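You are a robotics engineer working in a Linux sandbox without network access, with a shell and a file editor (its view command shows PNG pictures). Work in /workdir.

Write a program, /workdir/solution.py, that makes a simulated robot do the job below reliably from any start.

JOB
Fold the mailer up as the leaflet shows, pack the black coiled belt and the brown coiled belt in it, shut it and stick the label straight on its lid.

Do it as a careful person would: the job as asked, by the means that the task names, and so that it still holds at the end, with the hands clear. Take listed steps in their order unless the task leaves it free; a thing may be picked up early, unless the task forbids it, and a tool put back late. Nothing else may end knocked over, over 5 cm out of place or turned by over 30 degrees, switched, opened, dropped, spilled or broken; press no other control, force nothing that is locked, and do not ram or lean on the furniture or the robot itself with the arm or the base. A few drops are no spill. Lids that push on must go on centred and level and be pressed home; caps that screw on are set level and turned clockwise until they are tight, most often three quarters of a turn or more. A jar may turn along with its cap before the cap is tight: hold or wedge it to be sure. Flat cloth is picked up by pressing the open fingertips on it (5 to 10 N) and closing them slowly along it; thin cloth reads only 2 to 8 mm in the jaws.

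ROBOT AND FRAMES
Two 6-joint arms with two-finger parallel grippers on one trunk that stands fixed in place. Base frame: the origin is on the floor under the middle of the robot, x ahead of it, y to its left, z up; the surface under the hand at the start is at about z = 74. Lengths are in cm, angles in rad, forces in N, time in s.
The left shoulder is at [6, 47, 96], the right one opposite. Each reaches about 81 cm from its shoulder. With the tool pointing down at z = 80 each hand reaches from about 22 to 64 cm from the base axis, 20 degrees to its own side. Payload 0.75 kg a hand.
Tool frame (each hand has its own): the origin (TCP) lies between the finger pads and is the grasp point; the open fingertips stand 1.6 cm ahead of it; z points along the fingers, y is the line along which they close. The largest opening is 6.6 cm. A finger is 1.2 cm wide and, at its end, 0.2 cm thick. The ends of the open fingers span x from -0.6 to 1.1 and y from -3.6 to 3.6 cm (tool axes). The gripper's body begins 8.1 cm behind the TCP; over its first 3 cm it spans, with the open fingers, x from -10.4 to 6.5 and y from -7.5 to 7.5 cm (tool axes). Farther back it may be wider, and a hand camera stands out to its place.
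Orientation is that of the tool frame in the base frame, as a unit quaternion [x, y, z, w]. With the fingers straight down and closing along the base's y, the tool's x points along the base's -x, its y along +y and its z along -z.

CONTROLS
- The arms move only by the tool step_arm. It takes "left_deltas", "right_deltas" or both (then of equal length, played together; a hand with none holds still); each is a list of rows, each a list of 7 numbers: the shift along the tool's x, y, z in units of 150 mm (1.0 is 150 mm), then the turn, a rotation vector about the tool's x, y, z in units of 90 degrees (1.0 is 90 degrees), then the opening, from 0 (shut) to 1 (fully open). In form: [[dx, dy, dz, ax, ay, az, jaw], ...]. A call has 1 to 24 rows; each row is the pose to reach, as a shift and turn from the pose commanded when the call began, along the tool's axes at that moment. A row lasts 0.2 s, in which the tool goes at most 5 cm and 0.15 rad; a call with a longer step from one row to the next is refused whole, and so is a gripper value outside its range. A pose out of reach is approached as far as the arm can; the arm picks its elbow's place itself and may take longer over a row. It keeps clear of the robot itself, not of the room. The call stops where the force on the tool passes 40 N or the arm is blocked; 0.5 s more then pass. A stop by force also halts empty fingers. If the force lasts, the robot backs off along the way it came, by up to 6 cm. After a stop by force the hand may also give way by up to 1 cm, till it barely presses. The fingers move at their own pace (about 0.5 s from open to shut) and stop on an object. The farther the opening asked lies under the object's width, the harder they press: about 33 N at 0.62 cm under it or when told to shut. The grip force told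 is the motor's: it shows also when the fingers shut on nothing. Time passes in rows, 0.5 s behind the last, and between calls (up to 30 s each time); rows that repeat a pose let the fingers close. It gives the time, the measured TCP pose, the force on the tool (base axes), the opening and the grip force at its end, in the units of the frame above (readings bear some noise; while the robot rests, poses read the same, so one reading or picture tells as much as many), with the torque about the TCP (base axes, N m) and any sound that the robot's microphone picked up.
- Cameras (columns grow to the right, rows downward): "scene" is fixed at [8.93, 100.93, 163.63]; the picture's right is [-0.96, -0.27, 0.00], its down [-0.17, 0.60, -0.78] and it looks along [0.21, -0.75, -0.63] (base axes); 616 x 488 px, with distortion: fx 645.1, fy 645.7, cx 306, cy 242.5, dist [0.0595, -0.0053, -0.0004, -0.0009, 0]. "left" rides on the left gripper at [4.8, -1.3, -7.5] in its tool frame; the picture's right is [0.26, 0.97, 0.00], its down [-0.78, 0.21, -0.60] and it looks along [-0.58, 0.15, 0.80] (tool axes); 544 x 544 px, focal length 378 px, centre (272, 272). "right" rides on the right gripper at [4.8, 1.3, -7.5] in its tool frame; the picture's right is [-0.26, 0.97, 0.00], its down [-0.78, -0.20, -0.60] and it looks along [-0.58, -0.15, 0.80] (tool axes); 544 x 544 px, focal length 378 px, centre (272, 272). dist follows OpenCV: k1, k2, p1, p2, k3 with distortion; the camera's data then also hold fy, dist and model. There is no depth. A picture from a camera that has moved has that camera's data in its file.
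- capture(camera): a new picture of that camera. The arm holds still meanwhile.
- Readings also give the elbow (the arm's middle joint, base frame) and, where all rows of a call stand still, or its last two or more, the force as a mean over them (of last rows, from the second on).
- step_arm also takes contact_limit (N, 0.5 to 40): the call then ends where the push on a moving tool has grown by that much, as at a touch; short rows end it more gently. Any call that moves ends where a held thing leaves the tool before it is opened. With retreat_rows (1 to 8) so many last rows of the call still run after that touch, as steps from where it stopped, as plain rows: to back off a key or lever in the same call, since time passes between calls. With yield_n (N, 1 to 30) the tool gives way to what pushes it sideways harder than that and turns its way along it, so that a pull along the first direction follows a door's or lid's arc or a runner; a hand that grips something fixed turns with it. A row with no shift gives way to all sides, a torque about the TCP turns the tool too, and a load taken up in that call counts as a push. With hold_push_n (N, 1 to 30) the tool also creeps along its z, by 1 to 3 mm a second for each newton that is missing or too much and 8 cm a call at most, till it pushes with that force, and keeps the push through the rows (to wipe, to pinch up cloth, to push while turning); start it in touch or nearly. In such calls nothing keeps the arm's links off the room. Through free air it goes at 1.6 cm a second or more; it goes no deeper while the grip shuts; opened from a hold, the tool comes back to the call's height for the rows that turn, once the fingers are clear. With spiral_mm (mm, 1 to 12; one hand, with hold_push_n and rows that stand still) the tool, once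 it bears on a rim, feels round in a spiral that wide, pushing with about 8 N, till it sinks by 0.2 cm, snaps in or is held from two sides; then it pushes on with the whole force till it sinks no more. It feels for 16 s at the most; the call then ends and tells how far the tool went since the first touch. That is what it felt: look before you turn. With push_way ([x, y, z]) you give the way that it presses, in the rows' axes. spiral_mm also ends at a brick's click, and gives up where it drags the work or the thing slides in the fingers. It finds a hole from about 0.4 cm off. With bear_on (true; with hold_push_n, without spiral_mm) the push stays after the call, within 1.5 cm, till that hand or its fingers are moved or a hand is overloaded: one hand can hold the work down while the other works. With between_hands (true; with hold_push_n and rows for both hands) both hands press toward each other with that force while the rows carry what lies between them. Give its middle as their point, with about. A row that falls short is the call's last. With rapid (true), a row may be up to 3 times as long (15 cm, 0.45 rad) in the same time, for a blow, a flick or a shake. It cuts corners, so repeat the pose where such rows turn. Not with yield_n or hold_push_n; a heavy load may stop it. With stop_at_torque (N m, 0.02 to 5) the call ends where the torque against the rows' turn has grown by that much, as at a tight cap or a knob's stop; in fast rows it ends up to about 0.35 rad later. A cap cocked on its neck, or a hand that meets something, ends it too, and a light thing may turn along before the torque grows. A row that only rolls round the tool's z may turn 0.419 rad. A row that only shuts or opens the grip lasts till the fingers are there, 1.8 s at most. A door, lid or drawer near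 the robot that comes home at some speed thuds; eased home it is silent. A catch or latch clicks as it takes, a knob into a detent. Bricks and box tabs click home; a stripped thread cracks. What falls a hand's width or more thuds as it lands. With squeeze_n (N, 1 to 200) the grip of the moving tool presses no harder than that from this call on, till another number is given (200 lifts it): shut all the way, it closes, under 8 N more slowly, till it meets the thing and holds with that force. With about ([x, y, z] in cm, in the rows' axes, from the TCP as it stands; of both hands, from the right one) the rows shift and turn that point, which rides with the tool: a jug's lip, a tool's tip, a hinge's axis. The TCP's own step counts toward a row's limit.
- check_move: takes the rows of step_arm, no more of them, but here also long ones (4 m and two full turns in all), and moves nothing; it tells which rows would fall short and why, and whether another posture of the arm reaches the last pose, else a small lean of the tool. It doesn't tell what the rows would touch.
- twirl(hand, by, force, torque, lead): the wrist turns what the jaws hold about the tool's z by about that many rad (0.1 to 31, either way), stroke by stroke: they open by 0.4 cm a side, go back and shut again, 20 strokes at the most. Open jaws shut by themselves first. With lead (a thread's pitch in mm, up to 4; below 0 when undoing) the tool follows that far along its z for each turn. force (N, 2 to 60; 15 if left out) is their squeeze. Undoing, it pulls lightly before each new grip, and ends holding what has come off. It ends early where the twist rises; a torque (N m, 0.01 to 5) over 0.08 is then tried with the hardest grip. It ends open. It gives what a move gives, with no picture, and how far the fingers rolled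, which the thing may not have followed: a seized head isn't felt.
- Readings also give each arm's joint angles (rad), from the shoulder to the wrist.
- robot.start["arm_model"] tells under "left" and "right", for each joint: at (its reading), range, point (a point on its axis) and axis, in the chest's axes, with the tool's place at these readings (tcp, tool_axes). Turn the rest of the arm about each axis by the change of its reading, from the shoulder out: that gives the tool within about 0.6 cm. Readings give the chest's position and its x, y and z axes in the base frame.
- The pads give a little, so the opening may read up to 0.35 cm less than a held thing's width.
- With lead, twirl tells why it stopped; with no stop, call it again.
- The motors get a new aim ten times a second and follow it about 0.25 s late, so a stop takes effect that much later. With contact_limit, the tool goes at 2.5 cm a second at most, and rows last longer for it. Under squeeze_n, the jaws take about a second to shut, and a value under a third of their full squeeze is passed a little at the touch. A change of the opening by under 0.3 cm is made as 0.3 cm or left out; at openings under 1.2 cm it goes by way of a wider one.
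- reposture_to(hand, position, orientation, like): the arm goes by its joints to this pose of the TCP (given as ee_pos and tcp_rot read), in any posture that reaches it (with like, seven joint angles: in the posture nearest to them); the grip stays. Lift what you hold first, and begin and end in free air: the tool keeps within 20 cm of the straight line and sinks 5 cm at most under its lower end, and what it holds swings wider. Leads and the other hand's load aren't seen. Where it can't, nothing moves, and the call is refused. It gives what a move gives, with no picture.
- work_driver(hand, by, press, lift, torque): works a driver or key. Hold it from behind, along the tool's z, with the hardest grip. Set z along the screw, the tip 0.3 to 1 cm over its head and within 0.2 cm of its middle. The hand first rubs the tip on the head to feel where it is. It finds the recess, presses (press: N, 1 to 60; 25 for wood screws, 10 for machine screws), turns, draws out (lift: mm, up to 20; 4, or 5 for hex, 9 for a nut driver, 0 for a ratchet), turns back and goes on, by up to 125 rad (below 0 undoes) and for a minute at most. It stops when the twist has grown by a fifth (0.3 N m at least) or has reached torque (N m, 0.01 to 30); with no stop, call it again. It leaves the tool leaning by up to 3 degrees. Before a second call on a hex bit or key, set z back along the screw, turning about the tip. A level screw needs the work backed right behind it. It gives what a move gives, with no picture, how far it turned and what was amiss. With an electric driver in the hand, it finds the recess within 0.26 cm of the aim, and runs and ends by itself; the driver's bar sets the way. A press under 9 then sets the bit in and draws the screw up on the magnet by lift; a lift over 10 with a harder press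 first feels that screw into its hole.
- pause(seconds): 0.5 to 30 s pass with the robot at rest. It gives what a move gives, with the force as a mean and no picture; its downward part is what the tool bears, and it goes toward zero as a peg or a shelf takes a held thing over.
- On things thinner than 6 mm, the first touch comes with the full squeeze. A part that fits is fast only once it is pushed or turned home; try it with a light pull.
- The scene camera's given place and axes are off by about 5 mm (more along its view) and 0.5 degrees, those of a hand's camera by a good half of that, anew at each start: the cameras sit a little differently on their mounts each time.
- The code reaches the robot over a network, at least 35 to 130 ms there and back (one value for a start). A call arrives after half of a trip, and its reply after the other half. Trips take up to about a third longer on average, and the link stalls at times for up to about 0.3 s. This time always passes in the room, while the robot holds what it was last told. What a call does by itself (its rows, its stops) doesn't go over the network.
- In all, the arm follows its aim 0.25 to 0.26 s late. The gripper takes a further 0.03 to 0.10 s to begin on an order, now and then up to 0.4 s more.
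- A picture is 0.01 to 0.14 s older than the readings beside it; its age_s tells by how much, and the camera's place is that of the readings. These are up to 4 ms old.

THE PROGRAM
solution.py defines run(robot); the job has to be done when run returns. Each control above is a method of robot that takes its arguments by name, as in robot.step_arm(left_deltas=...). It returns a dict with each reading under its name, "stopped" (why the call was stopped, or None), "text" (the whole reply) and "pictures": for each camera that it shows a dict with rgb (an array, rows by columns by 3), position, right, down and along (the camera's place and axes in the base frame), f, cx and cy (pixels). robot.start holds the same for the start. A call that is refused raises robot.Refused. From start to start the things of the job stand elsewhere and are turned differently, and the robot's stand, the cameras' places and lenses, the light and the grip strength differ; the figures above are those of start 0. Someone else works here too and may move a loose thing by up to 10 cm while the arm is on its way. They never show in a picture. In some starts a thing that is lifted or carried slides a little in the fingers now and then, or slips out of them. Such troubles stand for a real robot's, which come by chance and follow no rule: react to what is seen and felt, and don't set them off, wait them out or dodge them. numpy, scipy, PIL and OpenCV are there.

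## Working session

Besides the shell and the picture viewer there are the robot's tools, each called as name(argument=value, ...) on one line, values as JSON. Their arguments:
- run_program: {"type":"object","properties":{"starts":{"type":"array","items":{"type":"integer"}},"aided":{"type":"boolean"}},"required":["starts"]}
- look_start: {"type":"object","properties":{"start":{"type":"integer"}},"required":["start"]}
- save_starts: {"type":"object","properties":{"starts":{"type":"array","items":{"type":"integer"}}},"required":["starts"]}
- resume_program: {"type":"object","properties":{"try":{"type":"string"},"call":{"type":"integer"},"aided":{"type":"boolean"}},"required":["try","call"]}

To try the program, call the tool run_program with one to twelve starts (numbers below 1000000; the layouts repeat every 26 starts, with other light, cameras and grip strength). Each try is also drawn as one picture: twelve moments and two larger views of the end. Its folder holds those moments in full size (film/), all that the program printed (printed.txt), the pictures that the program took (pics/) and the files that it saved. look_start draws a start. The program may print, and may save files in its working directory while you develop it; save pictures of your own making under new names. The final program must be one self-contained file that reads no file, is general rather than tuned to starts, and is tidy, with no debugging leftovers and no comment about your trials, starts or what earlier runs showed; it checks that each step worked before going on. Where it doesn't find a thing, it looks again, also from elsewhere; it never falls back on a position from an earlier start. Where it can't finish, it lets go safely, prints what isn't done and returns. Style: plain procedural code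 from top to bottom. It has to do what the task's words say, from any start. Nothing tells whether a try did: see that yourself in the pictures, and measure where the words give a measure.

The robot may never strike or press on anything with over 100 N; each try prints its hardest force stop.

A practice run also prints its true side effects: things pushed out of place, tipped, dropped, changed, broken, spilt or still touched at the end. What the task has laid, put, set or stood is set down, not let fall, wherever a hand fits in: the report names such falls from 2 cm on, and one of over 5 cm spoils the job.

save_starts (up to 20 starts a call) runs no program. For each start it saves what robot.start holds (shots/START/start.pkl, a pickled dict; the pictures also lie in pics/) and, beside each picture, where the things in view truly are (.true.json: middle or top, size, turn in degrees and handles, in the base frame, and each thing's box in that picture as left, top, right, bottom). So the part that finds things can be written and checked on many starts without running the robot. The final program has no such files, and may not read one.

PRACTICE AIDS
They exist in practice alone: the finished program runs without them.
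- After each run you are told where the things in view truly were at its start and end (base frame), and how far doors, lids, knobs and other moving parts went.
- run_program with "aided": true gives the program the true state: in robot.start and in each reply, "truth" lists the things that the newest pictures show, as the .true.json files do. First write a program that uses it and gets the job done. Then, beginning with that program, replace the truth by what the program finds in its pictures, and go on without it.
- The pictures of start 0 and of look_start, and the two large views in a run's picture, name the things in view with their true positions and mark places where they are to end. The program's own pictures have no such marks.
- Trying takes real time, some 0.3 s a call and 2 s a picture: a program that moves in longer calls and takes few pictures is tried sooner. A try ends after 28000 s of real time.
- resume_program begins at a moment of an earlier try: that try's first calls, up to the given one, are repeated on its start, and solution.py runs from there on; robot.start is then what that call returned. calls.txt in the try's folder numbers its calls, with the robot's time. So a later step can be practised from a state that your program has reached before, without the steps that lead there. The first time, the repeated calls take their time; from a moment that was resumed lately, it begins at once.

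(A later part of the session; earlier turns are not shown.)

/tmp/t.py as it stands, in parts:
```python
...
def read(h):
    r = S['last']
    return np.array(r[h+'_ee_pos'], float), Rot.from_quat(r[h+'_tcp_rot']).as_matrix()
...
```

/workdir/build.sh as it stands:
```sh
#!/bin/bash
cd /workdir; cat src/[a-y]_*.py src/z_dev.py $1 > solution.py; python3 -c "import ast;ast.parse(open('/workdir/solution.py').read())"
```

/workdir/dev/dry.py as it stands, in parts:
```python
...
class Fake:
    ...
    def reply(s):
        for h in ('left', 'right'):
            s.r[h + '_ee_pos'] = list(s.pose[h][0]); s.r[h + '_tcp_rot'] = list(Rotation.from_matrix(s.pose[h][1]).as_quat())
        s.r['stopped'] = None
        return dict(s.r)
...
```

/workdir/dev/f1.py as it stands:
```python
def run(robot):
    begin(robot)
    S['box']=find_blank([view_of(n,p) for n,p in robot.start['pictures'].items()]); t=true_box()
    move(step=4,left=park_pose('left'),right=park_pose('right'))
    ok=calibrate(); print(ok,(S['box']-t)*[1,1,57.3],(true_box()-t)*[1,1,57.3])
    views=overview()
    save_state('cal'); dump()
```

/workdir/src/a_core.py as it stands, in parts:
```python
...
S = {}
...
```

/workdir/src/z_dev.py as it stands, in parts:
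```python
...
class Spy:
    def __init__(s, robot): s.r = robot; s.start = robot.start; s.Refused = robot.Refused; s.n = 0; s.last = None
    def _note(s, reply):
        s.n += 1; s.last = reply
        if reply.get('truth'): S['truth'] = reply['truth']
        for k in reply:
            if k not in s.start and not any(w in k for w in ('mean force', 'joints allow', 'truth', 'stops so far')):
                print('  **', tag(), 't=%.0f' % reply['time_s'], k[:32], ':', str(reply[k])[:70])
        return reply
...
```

```bash
cd /workdir && cat tmp/src_v2/z_dev.py; cat dev/over.py dev/top.py
```

```text
import pickle, time
from scipy.spatial import cKDTree
np.set_printoptions(precision=2, suppress=True, linewidth=160)
LOG, MOVES, WARNED = [], [], set()
NAMES = {'front': 'front wall', 'back': 'back wall', 'lid': 'lid', 'tuck': 'tuck flap'}
for _h in HANDS:
    NAMES.update({_h + ' ' + a: _h + ' ' + b for a, b in (('front ear', 'front ear'), ('back ear', 'back ear'), ('wing', 'lid wing'), ('outer', 'outer wall'), ('top', 'wall top'), ('inner', 'inner wall'))})
def dry(): return 'DRY' in globals()
def warn(kind, who, *rest):
    if (kind, who, S.get('tag')) not in WARNED: print('  !!', kind, S.get('tag'), who, *rest)
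    WARNED.add((kind, who, S.get('tag')))
def keep(view, reply):
    if reply.get('truth'): S['truth'] = reply['truth']
    LOG.append(dict(name=view['name'], rgb=reply['pictures'][view['name']]['rgb'], view={k: v for k, v in view.items() if k not in ('rgb', 'grey', 'warm')}, fold=dict(S['fold']),
                    truth=reply.get('truth'), box=np.array(S.get('box', [0, 0, 0])), tag=S.get('tag'), t=S['reply']['time_s'], hands={h: (*true_pose(h), S['reply'][h+'_finger_gap']/GAP) for h in HANDS}))
def note(reply):
    MOVES.append({h: dict(sent=S[h]['sent'], read=read_pose(h), F=reply[h+'_contact_force'], T=reply[h+'_torque'], goal=tuple(S[h]['goal']), true=true_pose(h), stopped=reply['stopped'] or any('out of reach' in k for k in reply), way=S[h]['way'].copy(), tag=S.get('tag')) for h in HANDS})
    if reply.get('truth'): S['truth'] = reply['truth']
    for k in reply:
        if k not in S['robot'].start and not any(w in k for w in ('mean force', 'joints allow', 'truth', 'stops so far')):
            if 'reach' in k: warn('REACH', k[:5], str(reply[k])[:120], 't=%.0f' % reply['time_s'])
            else: print('  **', S.get('tag'), 't=%.0f' % reply['time_s'], k, ':', str(reply[k])[:90])
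def T():
    return {t['name']: t for t in S.get('truth') or S['robot'].start.get('truth') or []}
def now(name):
    return T().get('mailer ' + NAMES[name], {}).get('now', np.nan)
def true_box():
    m = T()['mailer']; return np.array([*m['centre'][:2], np.radians(m['yaw'] + 90)])
def short(n): return ''.join(w[0] for w in n.split()) if ' ' in n else n
def angles(tag='', cams=(), take=False):
    """print the true angles; take: adopt them and the box pose"""
    if not S.get('truth') or dry(): return
    seen = dict(T())
    for c in cams:
        look(c); seen.update(T())
    m = seen.get('mailer'); f = {n: seen['mailer ' + k]['now'] for n, k in NAMES.items() if 'mailer ' + k in seen}
    g = S.get('gauge', np.array([0.24, -0.27, -0.003]))
    print(tag, 't=%.0f' % S['reply']['time_s'], '(%.1f %.1f %.1f y%d t%d)' % (*to_box(m['centre'] + np.r_[g[:2], 0]), m['yaw'] + 90 - np.degrees(S['box'][2]), m['tilt']) if m else '',
          ' '.join('%s=%.0f' % (short(n), a) for n, a in f.items() if abs(a) > 0.9))
    if take:
        S['fold'].update(f)
        if m: S['box'] = np.array([*m['centre'][:2], np.radians(m['yaw'] + 90)]) + g
def force(h):
    return mirror(h) @ box_axes().T @ np.array(S['reply'][h + '_contact_force'])
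def save_state(name):
    d = {k: (dict(v, goal=tuple(v['goal'])) if k in HANDS else v) for k, v in S.items() if k not in ('robot', 'reply')}
    pickle.dump(d, open(name + '.pkl', 'wb'))
    print('STATE', name, 'at time', S['reply']['time_s'])
def load_state(path):
    S.update(pickle.load(open(path, 'rb')))
    for h in HANDS: S[h]['goal'] = Pose(*S[h]['goal'])
def dump():
    pickle.dump(LOG, open('log.pkl', 'wb')); pickle.dump(MOVES, open('moves.pkl', 'wb'))
def _frustum(a, b, d=0.8):
    a, b = np.array(a, float), np.array(b, float); out = []
    n = max(2, int(abs(a[4] - b[4]) / d) + 1)
    for k, t in enumerate(np.linspace(0, 1, n)):
        x0, x1, y0, y1, z = a + t * (b - a)
        xs = np.linspace(x0, x1, max(2, int(abs(x1 - x0) / d) + 1)); ys = np.linspace(y0, y1, max(2, int(abs(y1 - y0) / d) + 1))
        out += [(x, y, z) for i, x in enumerate(xs) for j, y in enumerate(ys) if k in (0, n - 1) or i in (0, len(xs) - 1) or j in (0, len(ys) - 1)]
    return np.array(out)
_FING = np.vstack([_frustum((-0.17, 0.79, 0, 0.2, 1.65), (-0.6, 1.1, 0, 0.35, 0.6), 0.5), _frustum((-0.6, 1.1, 0, 0.35, 0.6), (-2.8, 2.8, 0, 2.6, -5), 0.5), _frustum((-2.8, 2.8, 0, 2.6, -5), (-2.8, 2.8, 0, 2.6, -7.4))])
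_BODY = np.vstack([_frustum((-2.6, 2.6, -7.6, 7.6, -7.4), (-2.6, 2.6, -7.6, 7.6, -10.3)), _frustum((2.6, 6.5, -3, 3, -7), (2.6, 6.5, -3, 3, -9.5)),
                   _frustum((-11, -2.6, -2.2, 2.2, -9.5), (-11, -2.6, -2.2, 2.2, -13.5)), _frustum((-3.2, 3.2, -3.2, 3.2, -10.3), (-3.2, 3.2, -3.2, 3.2, -23), 1.2)])
def hand_local(jaw):
    f = _FING + [0, jaw * GAP / 2, 0]
    return np.vstack([f, f * [1, -1, 1], _BODY])
def hand_cloud(pose):
    return hand_local(pose.jaw) @ pose.R.T + pose.p
def _panel_points(name):
    poly = np.array(PANELS[name][3], np.float32); lo, hi = poly.min(0), poly.max(0)
    g = np.stack(np.meshgrid(*[np.linspace(a, b, int((b - a) / 0.4) + 2) for a, b in zip(lo, hi)]), -1).reshape(-1, 2)
    g = g[[cv2.pointPolygonTest(poly, tuple(map(float, q)), True) > -0.05 for q in g]]
    return np.c_[g, np.full(len(g), CARD / 2)]
_PANEL_POINTS = {n: _panel_points(n) for n in PANELS}
def box_cloud(fold, skip=()):
    names = [n for n in PANELS if n not in skip]
    return np.vstack([folded(n, _PANEL_POINTS[n], fold) for n in names]), np.concatenate([[n] * len(_PANEL_POINTS[n]) for n in names])
OBST = []
def obstacle_gap(c):
    best = (9, None)
    for name, centre, yaw, half, top in OBST:
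        q = abs((c[:, :2] - centre) @ rot(2, yaw)[:2, :2])
        side = np.linalg.norm(q, axis=1) - half if np.isscalar(half) else np.linalg.norm(np.maximum(q - half, 0), axis=1)
        d = np.hypot(np.maximum(side, 0), np.maximum(c[:, 2] - TABLE - top, 0))
        if d.min() < best[0]: best = (d.min(), name, d.argmin())
    return best
def check_path(h, path):
    if not dry(): return
    for pose in path[::-1][::2]:
        d = obstacle_gap(hand_cloud(pose))
        if d[0] < 0.8: warn('OBST', h + ' ' + d[1], round(d[0], 1), 'tool point', hand_local(pose.jaw)[d[2]], 'tcp', pose.p); break
    if 'box' in S:
        d = obstacle_gap(placed(box_cloud(S['fold'])[0], S['box']))
        if d[0] < 0.5: warn('OBST', 'mailer ' + d[1], round(d[0], 1))
    if OTHER[h] in HELD: HELD[OTHER[h]]['hand'] += [hand_cloud(p) for p in path[::-1][::2]]; HELD[OTHER[h]]['box'].append(placed(box_cloud(S['fold'])[0], S['box']))
    s = [slack(h, p, R) for p, R, *j in path]
    if min(s) < 0:
        p, R, *j = path[int(np.argmin(s))]; warn('SLACK', h, round(min(s), 2), p, inverse(h, p, R))
    tree = cKDTree(hand_cloud(S[OTHER[h]]['goal'])); worst = (9, None); low = 9; near = 99; hit = (9, None, None)
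    boxed = 'box' in S and not S.pop('checked', False)
    if boxed: pts, names = box_cloud(S['fold'], S.get('moving', ())); box = cKDTree(placed(pts, S['box']))
    for pose in path[::-1][::2]:
        loc = hand_local(pose.jaw); c = loc @ pose.R.T + pose.p; d = tree.query(c, distance_upper_bound=3)[0]
        if d.min() < worst[0]: worst = (d.min(), loc[d.argmin()])
        low = min(low, c[-len(_BODY):, 2].min() - TABLE); near = min(near, np.r_[c[c[:, 2] < 86, 0], 99].min())
        if boxed:
            m = loc[:, 2] < -1.0; d, k = box.query(c[m], distance_upper_bound=2)
            if d.min() < hit[0]: hit = (d.min(), loc[m][d.argmin()], names[k[d.argmin()]], to_box(pose.p))
    if worst[0] < 0.9: warn('HANDS', h, round(worst[0], 1), 'at tool point', worst[1])
    if low < 0.8: warn('LOW', h, round(low, 1))
    if near < 16.5: warn('BODY', h, round(near, 1))
    if hit[0] < 0.55: warn('BOX', h + ' ' + hit[2], round(hit[0], 1), 'tool point', hit[1], 'tcp', hit[3])
def check_fold(h, pose, fold, skip=()):
    S['checked'] = True
    if not dry(): return
    if OTHER[h] in HELD: HELD[OTHER[h]]['box'].append(placed(box_cloud(fold)[0], S['box']))
    for g, ps, sk in ((h, pose, skip), (OTHER[h], S[OTHER[h]]['goal'], ())):
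        pts, names = box_cloud(fold, sk); loc = hand_local(ps.jaw); loc = loc[loc[:, 2] < -1.0]
        d, k = cKDTree(placed(pts, S['box'])).query(loc @ ps.R.T + ps.p, distance_upper_bound=2)
        if d.min() < 0.55: warn('BOX', g + ' ' + names[k[d.argmin()]], round(d.min(), 1), 'tool point', loc[d.argmin()], 'tcp', to_box(ps.p), {short(n): round(a) for n, a in fold.items() if a})
HELD = {}
def held(h, x, y, R):
    if dry(): HELD[h] = dict(x=x, y=y, R=R, tag=S.get('tag'), hand=[], box=[placed(box_cloud(S['fold'])[0], S['box'])], region=S.pop('region', None))
def _thin(c, d=0.35):
    c = np.vstack(c); return c[np.unique(np.round(c / d).astype(np.int64) @ np.array([1, 4001, 16008001]), return_index=True)[1]]
def unheld(h):
    d = HELD.pop(h, None)
    if not d or not d['hand'] or d['tag'] not in OPT: return
    hand = cKDTree(_thin(d['hand'])); box = _thin(d['box']); box = cKDTree(box[box[:, 2] > TABLE + 0.5] if (box[:, 2] > TABLE + 0.5).any() else box - 50)
    loc = hand_local(0.0)[::2]; body = loc[:, 2] < -7
    def score(x, y, R, floor=-9):
        p = at(h, [x, y, 0.4], R); sl = min(slack(h, p.p, p.R), slack(h, p.p + 8 * Z, p.R)); c = loc @ p.R.T + p.p
        low = c[body, 2].min() - TABLE; near = np.r_[c[c[:, 2] < 86, 0], 99].min()
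        if min(sl * 10, low, near - 15.5) <= floor: return -9, None
        a = hand.query(c, distance_upper_bound=4)[0].min(); b = box.query(c, distance_upper_bound=4)[0].min()
        return min(sl * 10, low, near - 15.5, a, b), 'slack %.2f low %.1f x %.0f hand %.1f box %.1f' % (sl, low, near, a, b)
    print('  !! OPT', d['tag'], 'now', score(d['x'], d['y'], d['R'])[1])
    xs, ys = d['region'] or ([d['x']], [d['y']]); out = []; best = 0.3
    for x in xs:
        for y in ys:
            for lx in range(-40, 31, 10):
                for ly in range(-10, 56, 8):
                    for c in range(-180, 180, 20):
                        v, t = score(x, y, leaning(lx, ly, c), best * 0.7)
                        if t: out.append((min(v, 3) - 0.004 * np.hypot(lx, ly), x, y, lx, ly, c, t)); best = max(best, min(v, 3))
    for i, o in enumerate(sorted(out, reverse=True)[:5]): print('  !! OPT', d['tag'], i, '%.1f' % o[0], '%g, %g, leaning(%d, %d, %d)' % o[1:6], o[6])
OPT = ()
def foot(h, tag):
    if dry() or not S.get('truth'): return
    look(h); o, t, n = [now(h + ' ' + k) for k in ('outer', 'top', 'inner')]
    a = np.radians([o, o + t, o + t + n]); y = 8.82 + np.cumsum([5.91, 0.67, 6.0] * np.cos(a)); z = 0.14 + np.cumsum([5.91, 0.67, 6.0] * np.sin(a))
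    print(tag, 't=%.0f' % S['reply']['time_s'], o, t, n, 'foot %.2f %.2f' % (y[2], z[2]), 'gap', S['reply'][h + '_finger_gap'], S['reply'][h + '_grasp_force'], 'tip', tip(h), 'F', force(h))
"""over.py RUN idx... [-z half_px]: logged pictures with the model (true angles) drawn over them -> tmp/s.png"""
import pickle,sys,glob,numpy as np,cv2
from PIL import Image
G={}
for f in ('a_core','b_vision','z_dev'): exec(open('/workdir/src/%s.py'%f).read(),G)
args=sys.argv[2:]; half=None; plain='-p' in args; args=[a for a in args if a!='-p']
if '-z' in args: k=args.index('-z'); half=int(args[k+1]); args=args[:k]+args[k+2:]
L=pickle.load(open('/workdir/runs/%s/log.pkl'%sys.argv[1],'rb'))
if not args: print(' '.join('%d:%s/%s/%.0f'%(i,e['name'][0],e['tag'],e['t']) for i,e in enumerate(L))); sys.exit()
tiles=[]; N=600 if len(args)<5 else 420
for i in map(int,args):
    e=L[i]; v=e['view']; fold=dict(e['fold'])
    for o in L:
        if abs(o['t']-e['t'])<0.6 and o['truth']:
            T={t['name']:t for t in o['truth']}
            fold.update({n:T['mailer '+k]['now'] for n,k in G['NAMES'].items() if 'mailer '+k in T})
    img=e['rgb']; H,W=img.shape[:2]
    c=G['project'](v,G['placed'](np.array([[0,0,7.]]),e['box']))[0] if half and e['name']=='scene' else np.array([W/2,H/2]); r=half if half and e['name']=='scene' else max(H,W)/2
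    s=N/2/r; M=np.array([[s,0,N/2-s*c[0]],[0,s,N/2-s*c[1]]]); im=cv2.warpAffine(img,M,(N,N),flags=cv2.INTER_CUBIC)
    im=(255*(im/255.)**0.7).astype(np.uint8)
    f=lambda P:(G['project'](v,P)*s+M[:,2])
    if not plain:
      for n,(_,_,_,poly) in G['PANELS'].items():
        P=G['placed'](G['folded'](n,np.c_[np.array(poly),np.full(len(poly),0.14)],fold),e['box'])
        if ((P-v['place'])@v['axes'][:,2]).min()>1: cv2.polylines(im,[(f(P)*16).astype(np.int32)],True,(0,255,0),1,cv2.LINE_AA,4)
      for h,(p,R,jaw) in e['hands'].items():
        for k in (-1,1): cv2.circle(im,tuple(f((p+R@G['tip_in_tool'](jaw,k))[None])[0].astype(int).tolist()),2,(255,0,0),-1)
    cv2.putText(im,'%d %s %.0f'%(i,e['tag'],e['t']),(4,14),0,0.45,(255,255,0)); tiles.append(im)
cols=2 if len(tiles)<5 else 3
while len(tiles)%cols: tiles.append(np.zeros_like(tiles[0]))
Image.fromarray(np.vstack([np.hstack(tiles[i:i+cols]) for i in range(0,len(tiles),cols)])).save('/workdir/tmp/s.png')
import pickle,sys,json,glob,numpy as np,cv2
exec(open('/workdir/src/a_core.py').read()); exec(open('/workdir/src/b_vision.py').read())
def mk(pic,name):
    return dict(name=name,rgb=pic['rgb'],f=np.array([pic['f'],pic.get('fy',pic['f'])]),centre=np.array([pic['cx'],pic['cy']])-0.5,dist=pic.get('dist'),place=np.array(pic['position']),axes=np.column_stack([pic['right'],pic['down'],pic['along']]))
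def truth(k):
    out=[]
    for f in glob.glob(f'/workdir/shots/{k}/pics/*.true.json'):
        for t in json.load(open(f))['things']:
            if not any(o['name']==t['name'] and o.get('centre')==t.get('centre') for o in out): out.append(t)
    return out
if __name__=='__main__':
  sc=2.6; xs=np.arange(95,5,-1/sc); ys=np.arange(62,-50,-1/sc)
  P=np.stack([*np.meshgrid(xs,ys,indexing='ij'),np.full((len(xs),len(ys)),74.0)],-1)
  px=lambda p:(int((62-p[1])*sc),int((95-p[0])*sc))
  ims=[]
  for k in range(26):
    st=pickle.load(open(f'/workdir/shots/{k}/start.pkl','rb')); v=mk(st['pictures']['scene'],'scene')
    uv=project(v,P).astype(np.float32); im=cv2.remap(v['rgb'],uv[...,0],uv[...,1],cv2.INTER_LINEAR)
    for t in truth(k):
        if t['name']=='mailer':
            o=placed(np.c_[OUTLINE,0*OUTLINE[:,0]],[*t['centre'][:2],np.radians(t['yaw']+90)]); cv2.polylines(im,[np.array([px(p) for p in o])],True,(255,255,0),1)
        if t['name']=='coiled belt': cv2.circle(im,px(t['centre']),7,(0,255,0),1)
        if t['name']=='label':
            a=np.radians(t['yaw']+90); o=placed(np.array([[-1.7,-6,0],[10.2,-6,0],[10.2,6,0],[-1.7,6,0]]),[*t['centre'][:2],a]); cv2.polylines(im,[np.array([px(p) for p in o])],True,(0,255,255),1)
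    cv2.line(im,px((17,62)),px((17,-50)),(255,0,0),1); cv2.drawMarker(im,px((40,0)),(255,0,255),markerSize=6); cv2.drawMarker(im,px((66,0)),(255,0,255),markerSize=6)
    cv2.putText(im,str(k),(3,14),0,0.5,(255,255,255),1); ims.append(im)
  while len(ims)%5: ims.append(0*ims[0])
  W=np.vstack([np.hstack(ims[i:i+5]) for i in range(0,len(ims),5)]); cv2.imwrite('/workdir/tmp/s.png',W[...,::-1]); print(W.shape)
```

```bash
cd /workdir && python3 - <<'E'
import re
s=open('src/z_dev.py').read()
s=s.replace("""    def _note(s, reply):
        s.n += 1; s.last = reply
        if reply.get('truth'): S['truth'] = reply['truth']
        for k in reply:
""","""    def _note(s, reply):
        s.n += 1; s.last = reply
        if reply.get('truth'): S['truth'] = reply['truth']
        for k in reply if 'time_s' in reply else ():
""")
open('src/z_dev.py','w').write(s)
E
./build.sh dev/f1.py; python3 dev/top.py; ls runs | tail -20; ls tmp
```

```text
(1410, 1460, 3)
060_start20
061_start20
062_start20
063_start20
064_start20
065_start20
066_start20
067_start20
068_start20
069_start20
070_start0
070_start12
070_start14
070_start2
070_start21
070_start22
070_start25
070_start5
070_start6
070_start8
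dry
fits.pkl
k.py
old
ov.py
s.png
sheet0.png
sheet1.png
sheet2.png
src_v1
src_v2
```

View /workdir/tmp/s.png

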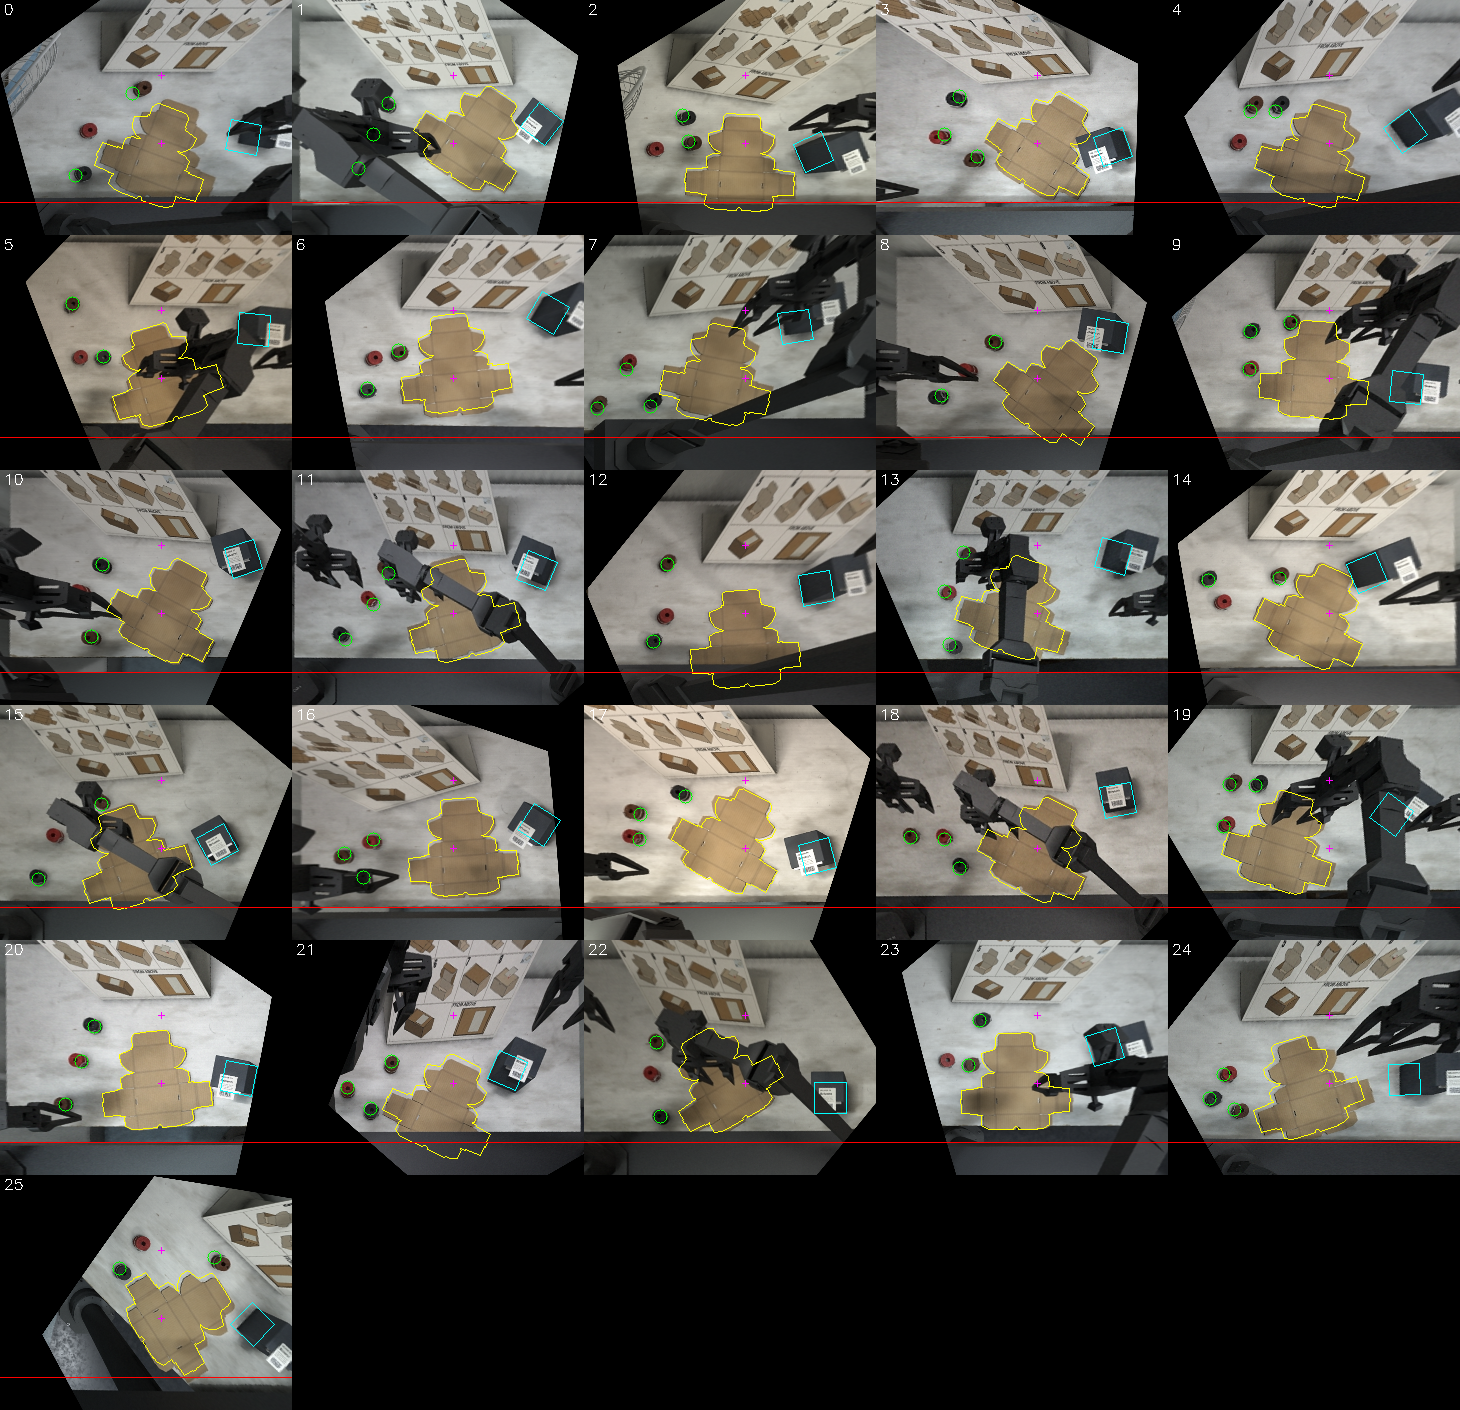

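run_program(starts=[0], aided=true)

```text
start 0: the program ran to its end; ended at 66 s after 46 calls; force stops 0; side effects: none; picture: runs/071_start0/film.png
truly, at the start (base frame, cm): mailer middle [28.7, 4.7, 74.1], turned -110.0 degrees; coiled belt middle [27.4, 33.0, 74.9], turned -168.0 degrees; mailer inside top [29.1, 4.6, 74.3], turned -110.0 degrees; coiled belt middle [59.0, 10.9, 74.9], turned 33.0 degrees; label middle [38.0, -30.9, 81.5], turned -101.0 degrees; mailer right back ear middle [32.4, -8.1, 74.1], turned to 0.0 degrees (shut 90.0, open 0.0); mailer right lid wing middle [40.4, -10.1, 74.1], turned to 0.0 degrees (shut 90.0, open 0.0); mailer right outer wall middle [24.6, -6.3, 74.1], turned to -0.0 degrees (shut 90.0, open 0.0); mailer right wall top middle [23.5, -9.4, 74.1], turned to -0.0 degrees (shut 90.0, open 0.0); mailer right inner wall middle [22.4, -12.4, 74.1], turned to -0.0 degrees (shut 90.0, open 0.0); mailer back wall middle [36.3, 1.9, 74.1], turned to -0.0 degrees (shut 90.0, open 0.0); mailer lid middle [43.8, -0.9, 74.1], turned to -0.0 degrees (shut 90.0, open 0.0); mailer left outer wall middle [32.9, 15.8, 74.1], turned to -0.0 degrees (shut 90.0, open 0.0); mailer left wall top middle [34.0, 18.8, 74.1], turned to -0.0 degrees (shut 90.0, open 0.0); mailer left front ear middle [25.0, 17.6, 74.1], turned to -0.0 degrees (shut 90.0, open 0.0); mailer left inner wall middle [35.1, 21.8, 74.1], turned to -0.0 degrees (shut 90.0, open 0.0)
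truly, at the end (base frame, cm): mailer middle [28.7, 4.7, 74.1], turned -110.0 degrees; coiled belt middle [27.4, 33.0, 74.9], turned -168.0 degrees; mailer inside top [29.1, 4.6, 74.3], turned -110.0 degrees; coiled belt middle [59.0, 10.9, 74.9], turned 33.0 degrees; label middle [38.0, -30.9, 81.5], turned -101.0 degrees; label feeder middle [42.2, -31.7, 77.7], turned -101.0 degrees; coiled belt middle [43.4, 30.8, 74.9], turned -130.0 degrees; mailer left inner wall middle [35.1, 21.8, 74.1], turned to -0.0 degrees (shut 90.0, open 0.0); mailer left wall top middle [34.0, 18.8, 74.1], turned to -0.0 degrees (shut 90.0, open 0.0); mailer left front ear middle [25.0, 17.6, 74.1], turned to -0.0 degrees (shut 90.0, open 0.0); mailer left outer wall middle [32.9, 15.8, 74.1], turned to -0.0 degrees (shut 90.0, open 0.0); mailer right inner wall middle [22.4, -12.4, 74.1], turned to -0.0 degrees (shut 90.0, open 0.0); mailer right wall top middle [23.5, -9.4, 74.1], turned to -0.0 degrees (shut 90.0, open 0.0); mailer left back ear middle [39.9, 12.0, 74.1], turned to 0.0 degrees (shut 90.0, open 0.0); mailer right back ear middle [32.4, -8.1, 74.1], turned to 0.0 degrees (shut 90.0, open 0.0); mailer front wall middle [21.2, 7.5, 74.1], turned to 0.0 degrees (shut 90.0, open 0.0)
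truly, parts that move: mailer right back ear turns from 90 (shut) to 0 (open) degrees: 0 at the start, 0 to 0 on the way, 0 at the end; mailer right lid wing turns from 90 (shut) to 0 (open) degrees: 0 at the start, 0 to 0 on the way, 0 at the end; mailer right outer wall turns from 90 (shut) to 0 (open) degrees: -0 at the start, -0 to -0 on the way, -0 at the end; mailer right wall top turns from 90 (shut) to 0 (open) degrees: -0 at the start, -0 to -0 on the way, -0 at the end; mailer right inner wall turns from 90 (shut) to 0 (open) degrees: -0 at the start, -0 to -0 on the way, -0 at the end; mailer back wall turns from 90 (shut) to 0 (open) degrees: -0 at the start, -0 to -0 on the way, -0 at the end; mailer lid turns from 90 (shut) to 0 (open) degrees: -0 at the start, -0 to -0 on the way, -0 at the end; mailer left outer wall turns from 90 (shut) to 0 (open) degrees: -0 at the start, -0 to -0 on the way, -0 at the end
calibrated 0.42 [130, 151, 112, 141, 148, 118, 220, 213, 211, 159, 124, 112, 141, 76]
True [-0.   -0.27 -0.46] [0. 0. 0.]
```

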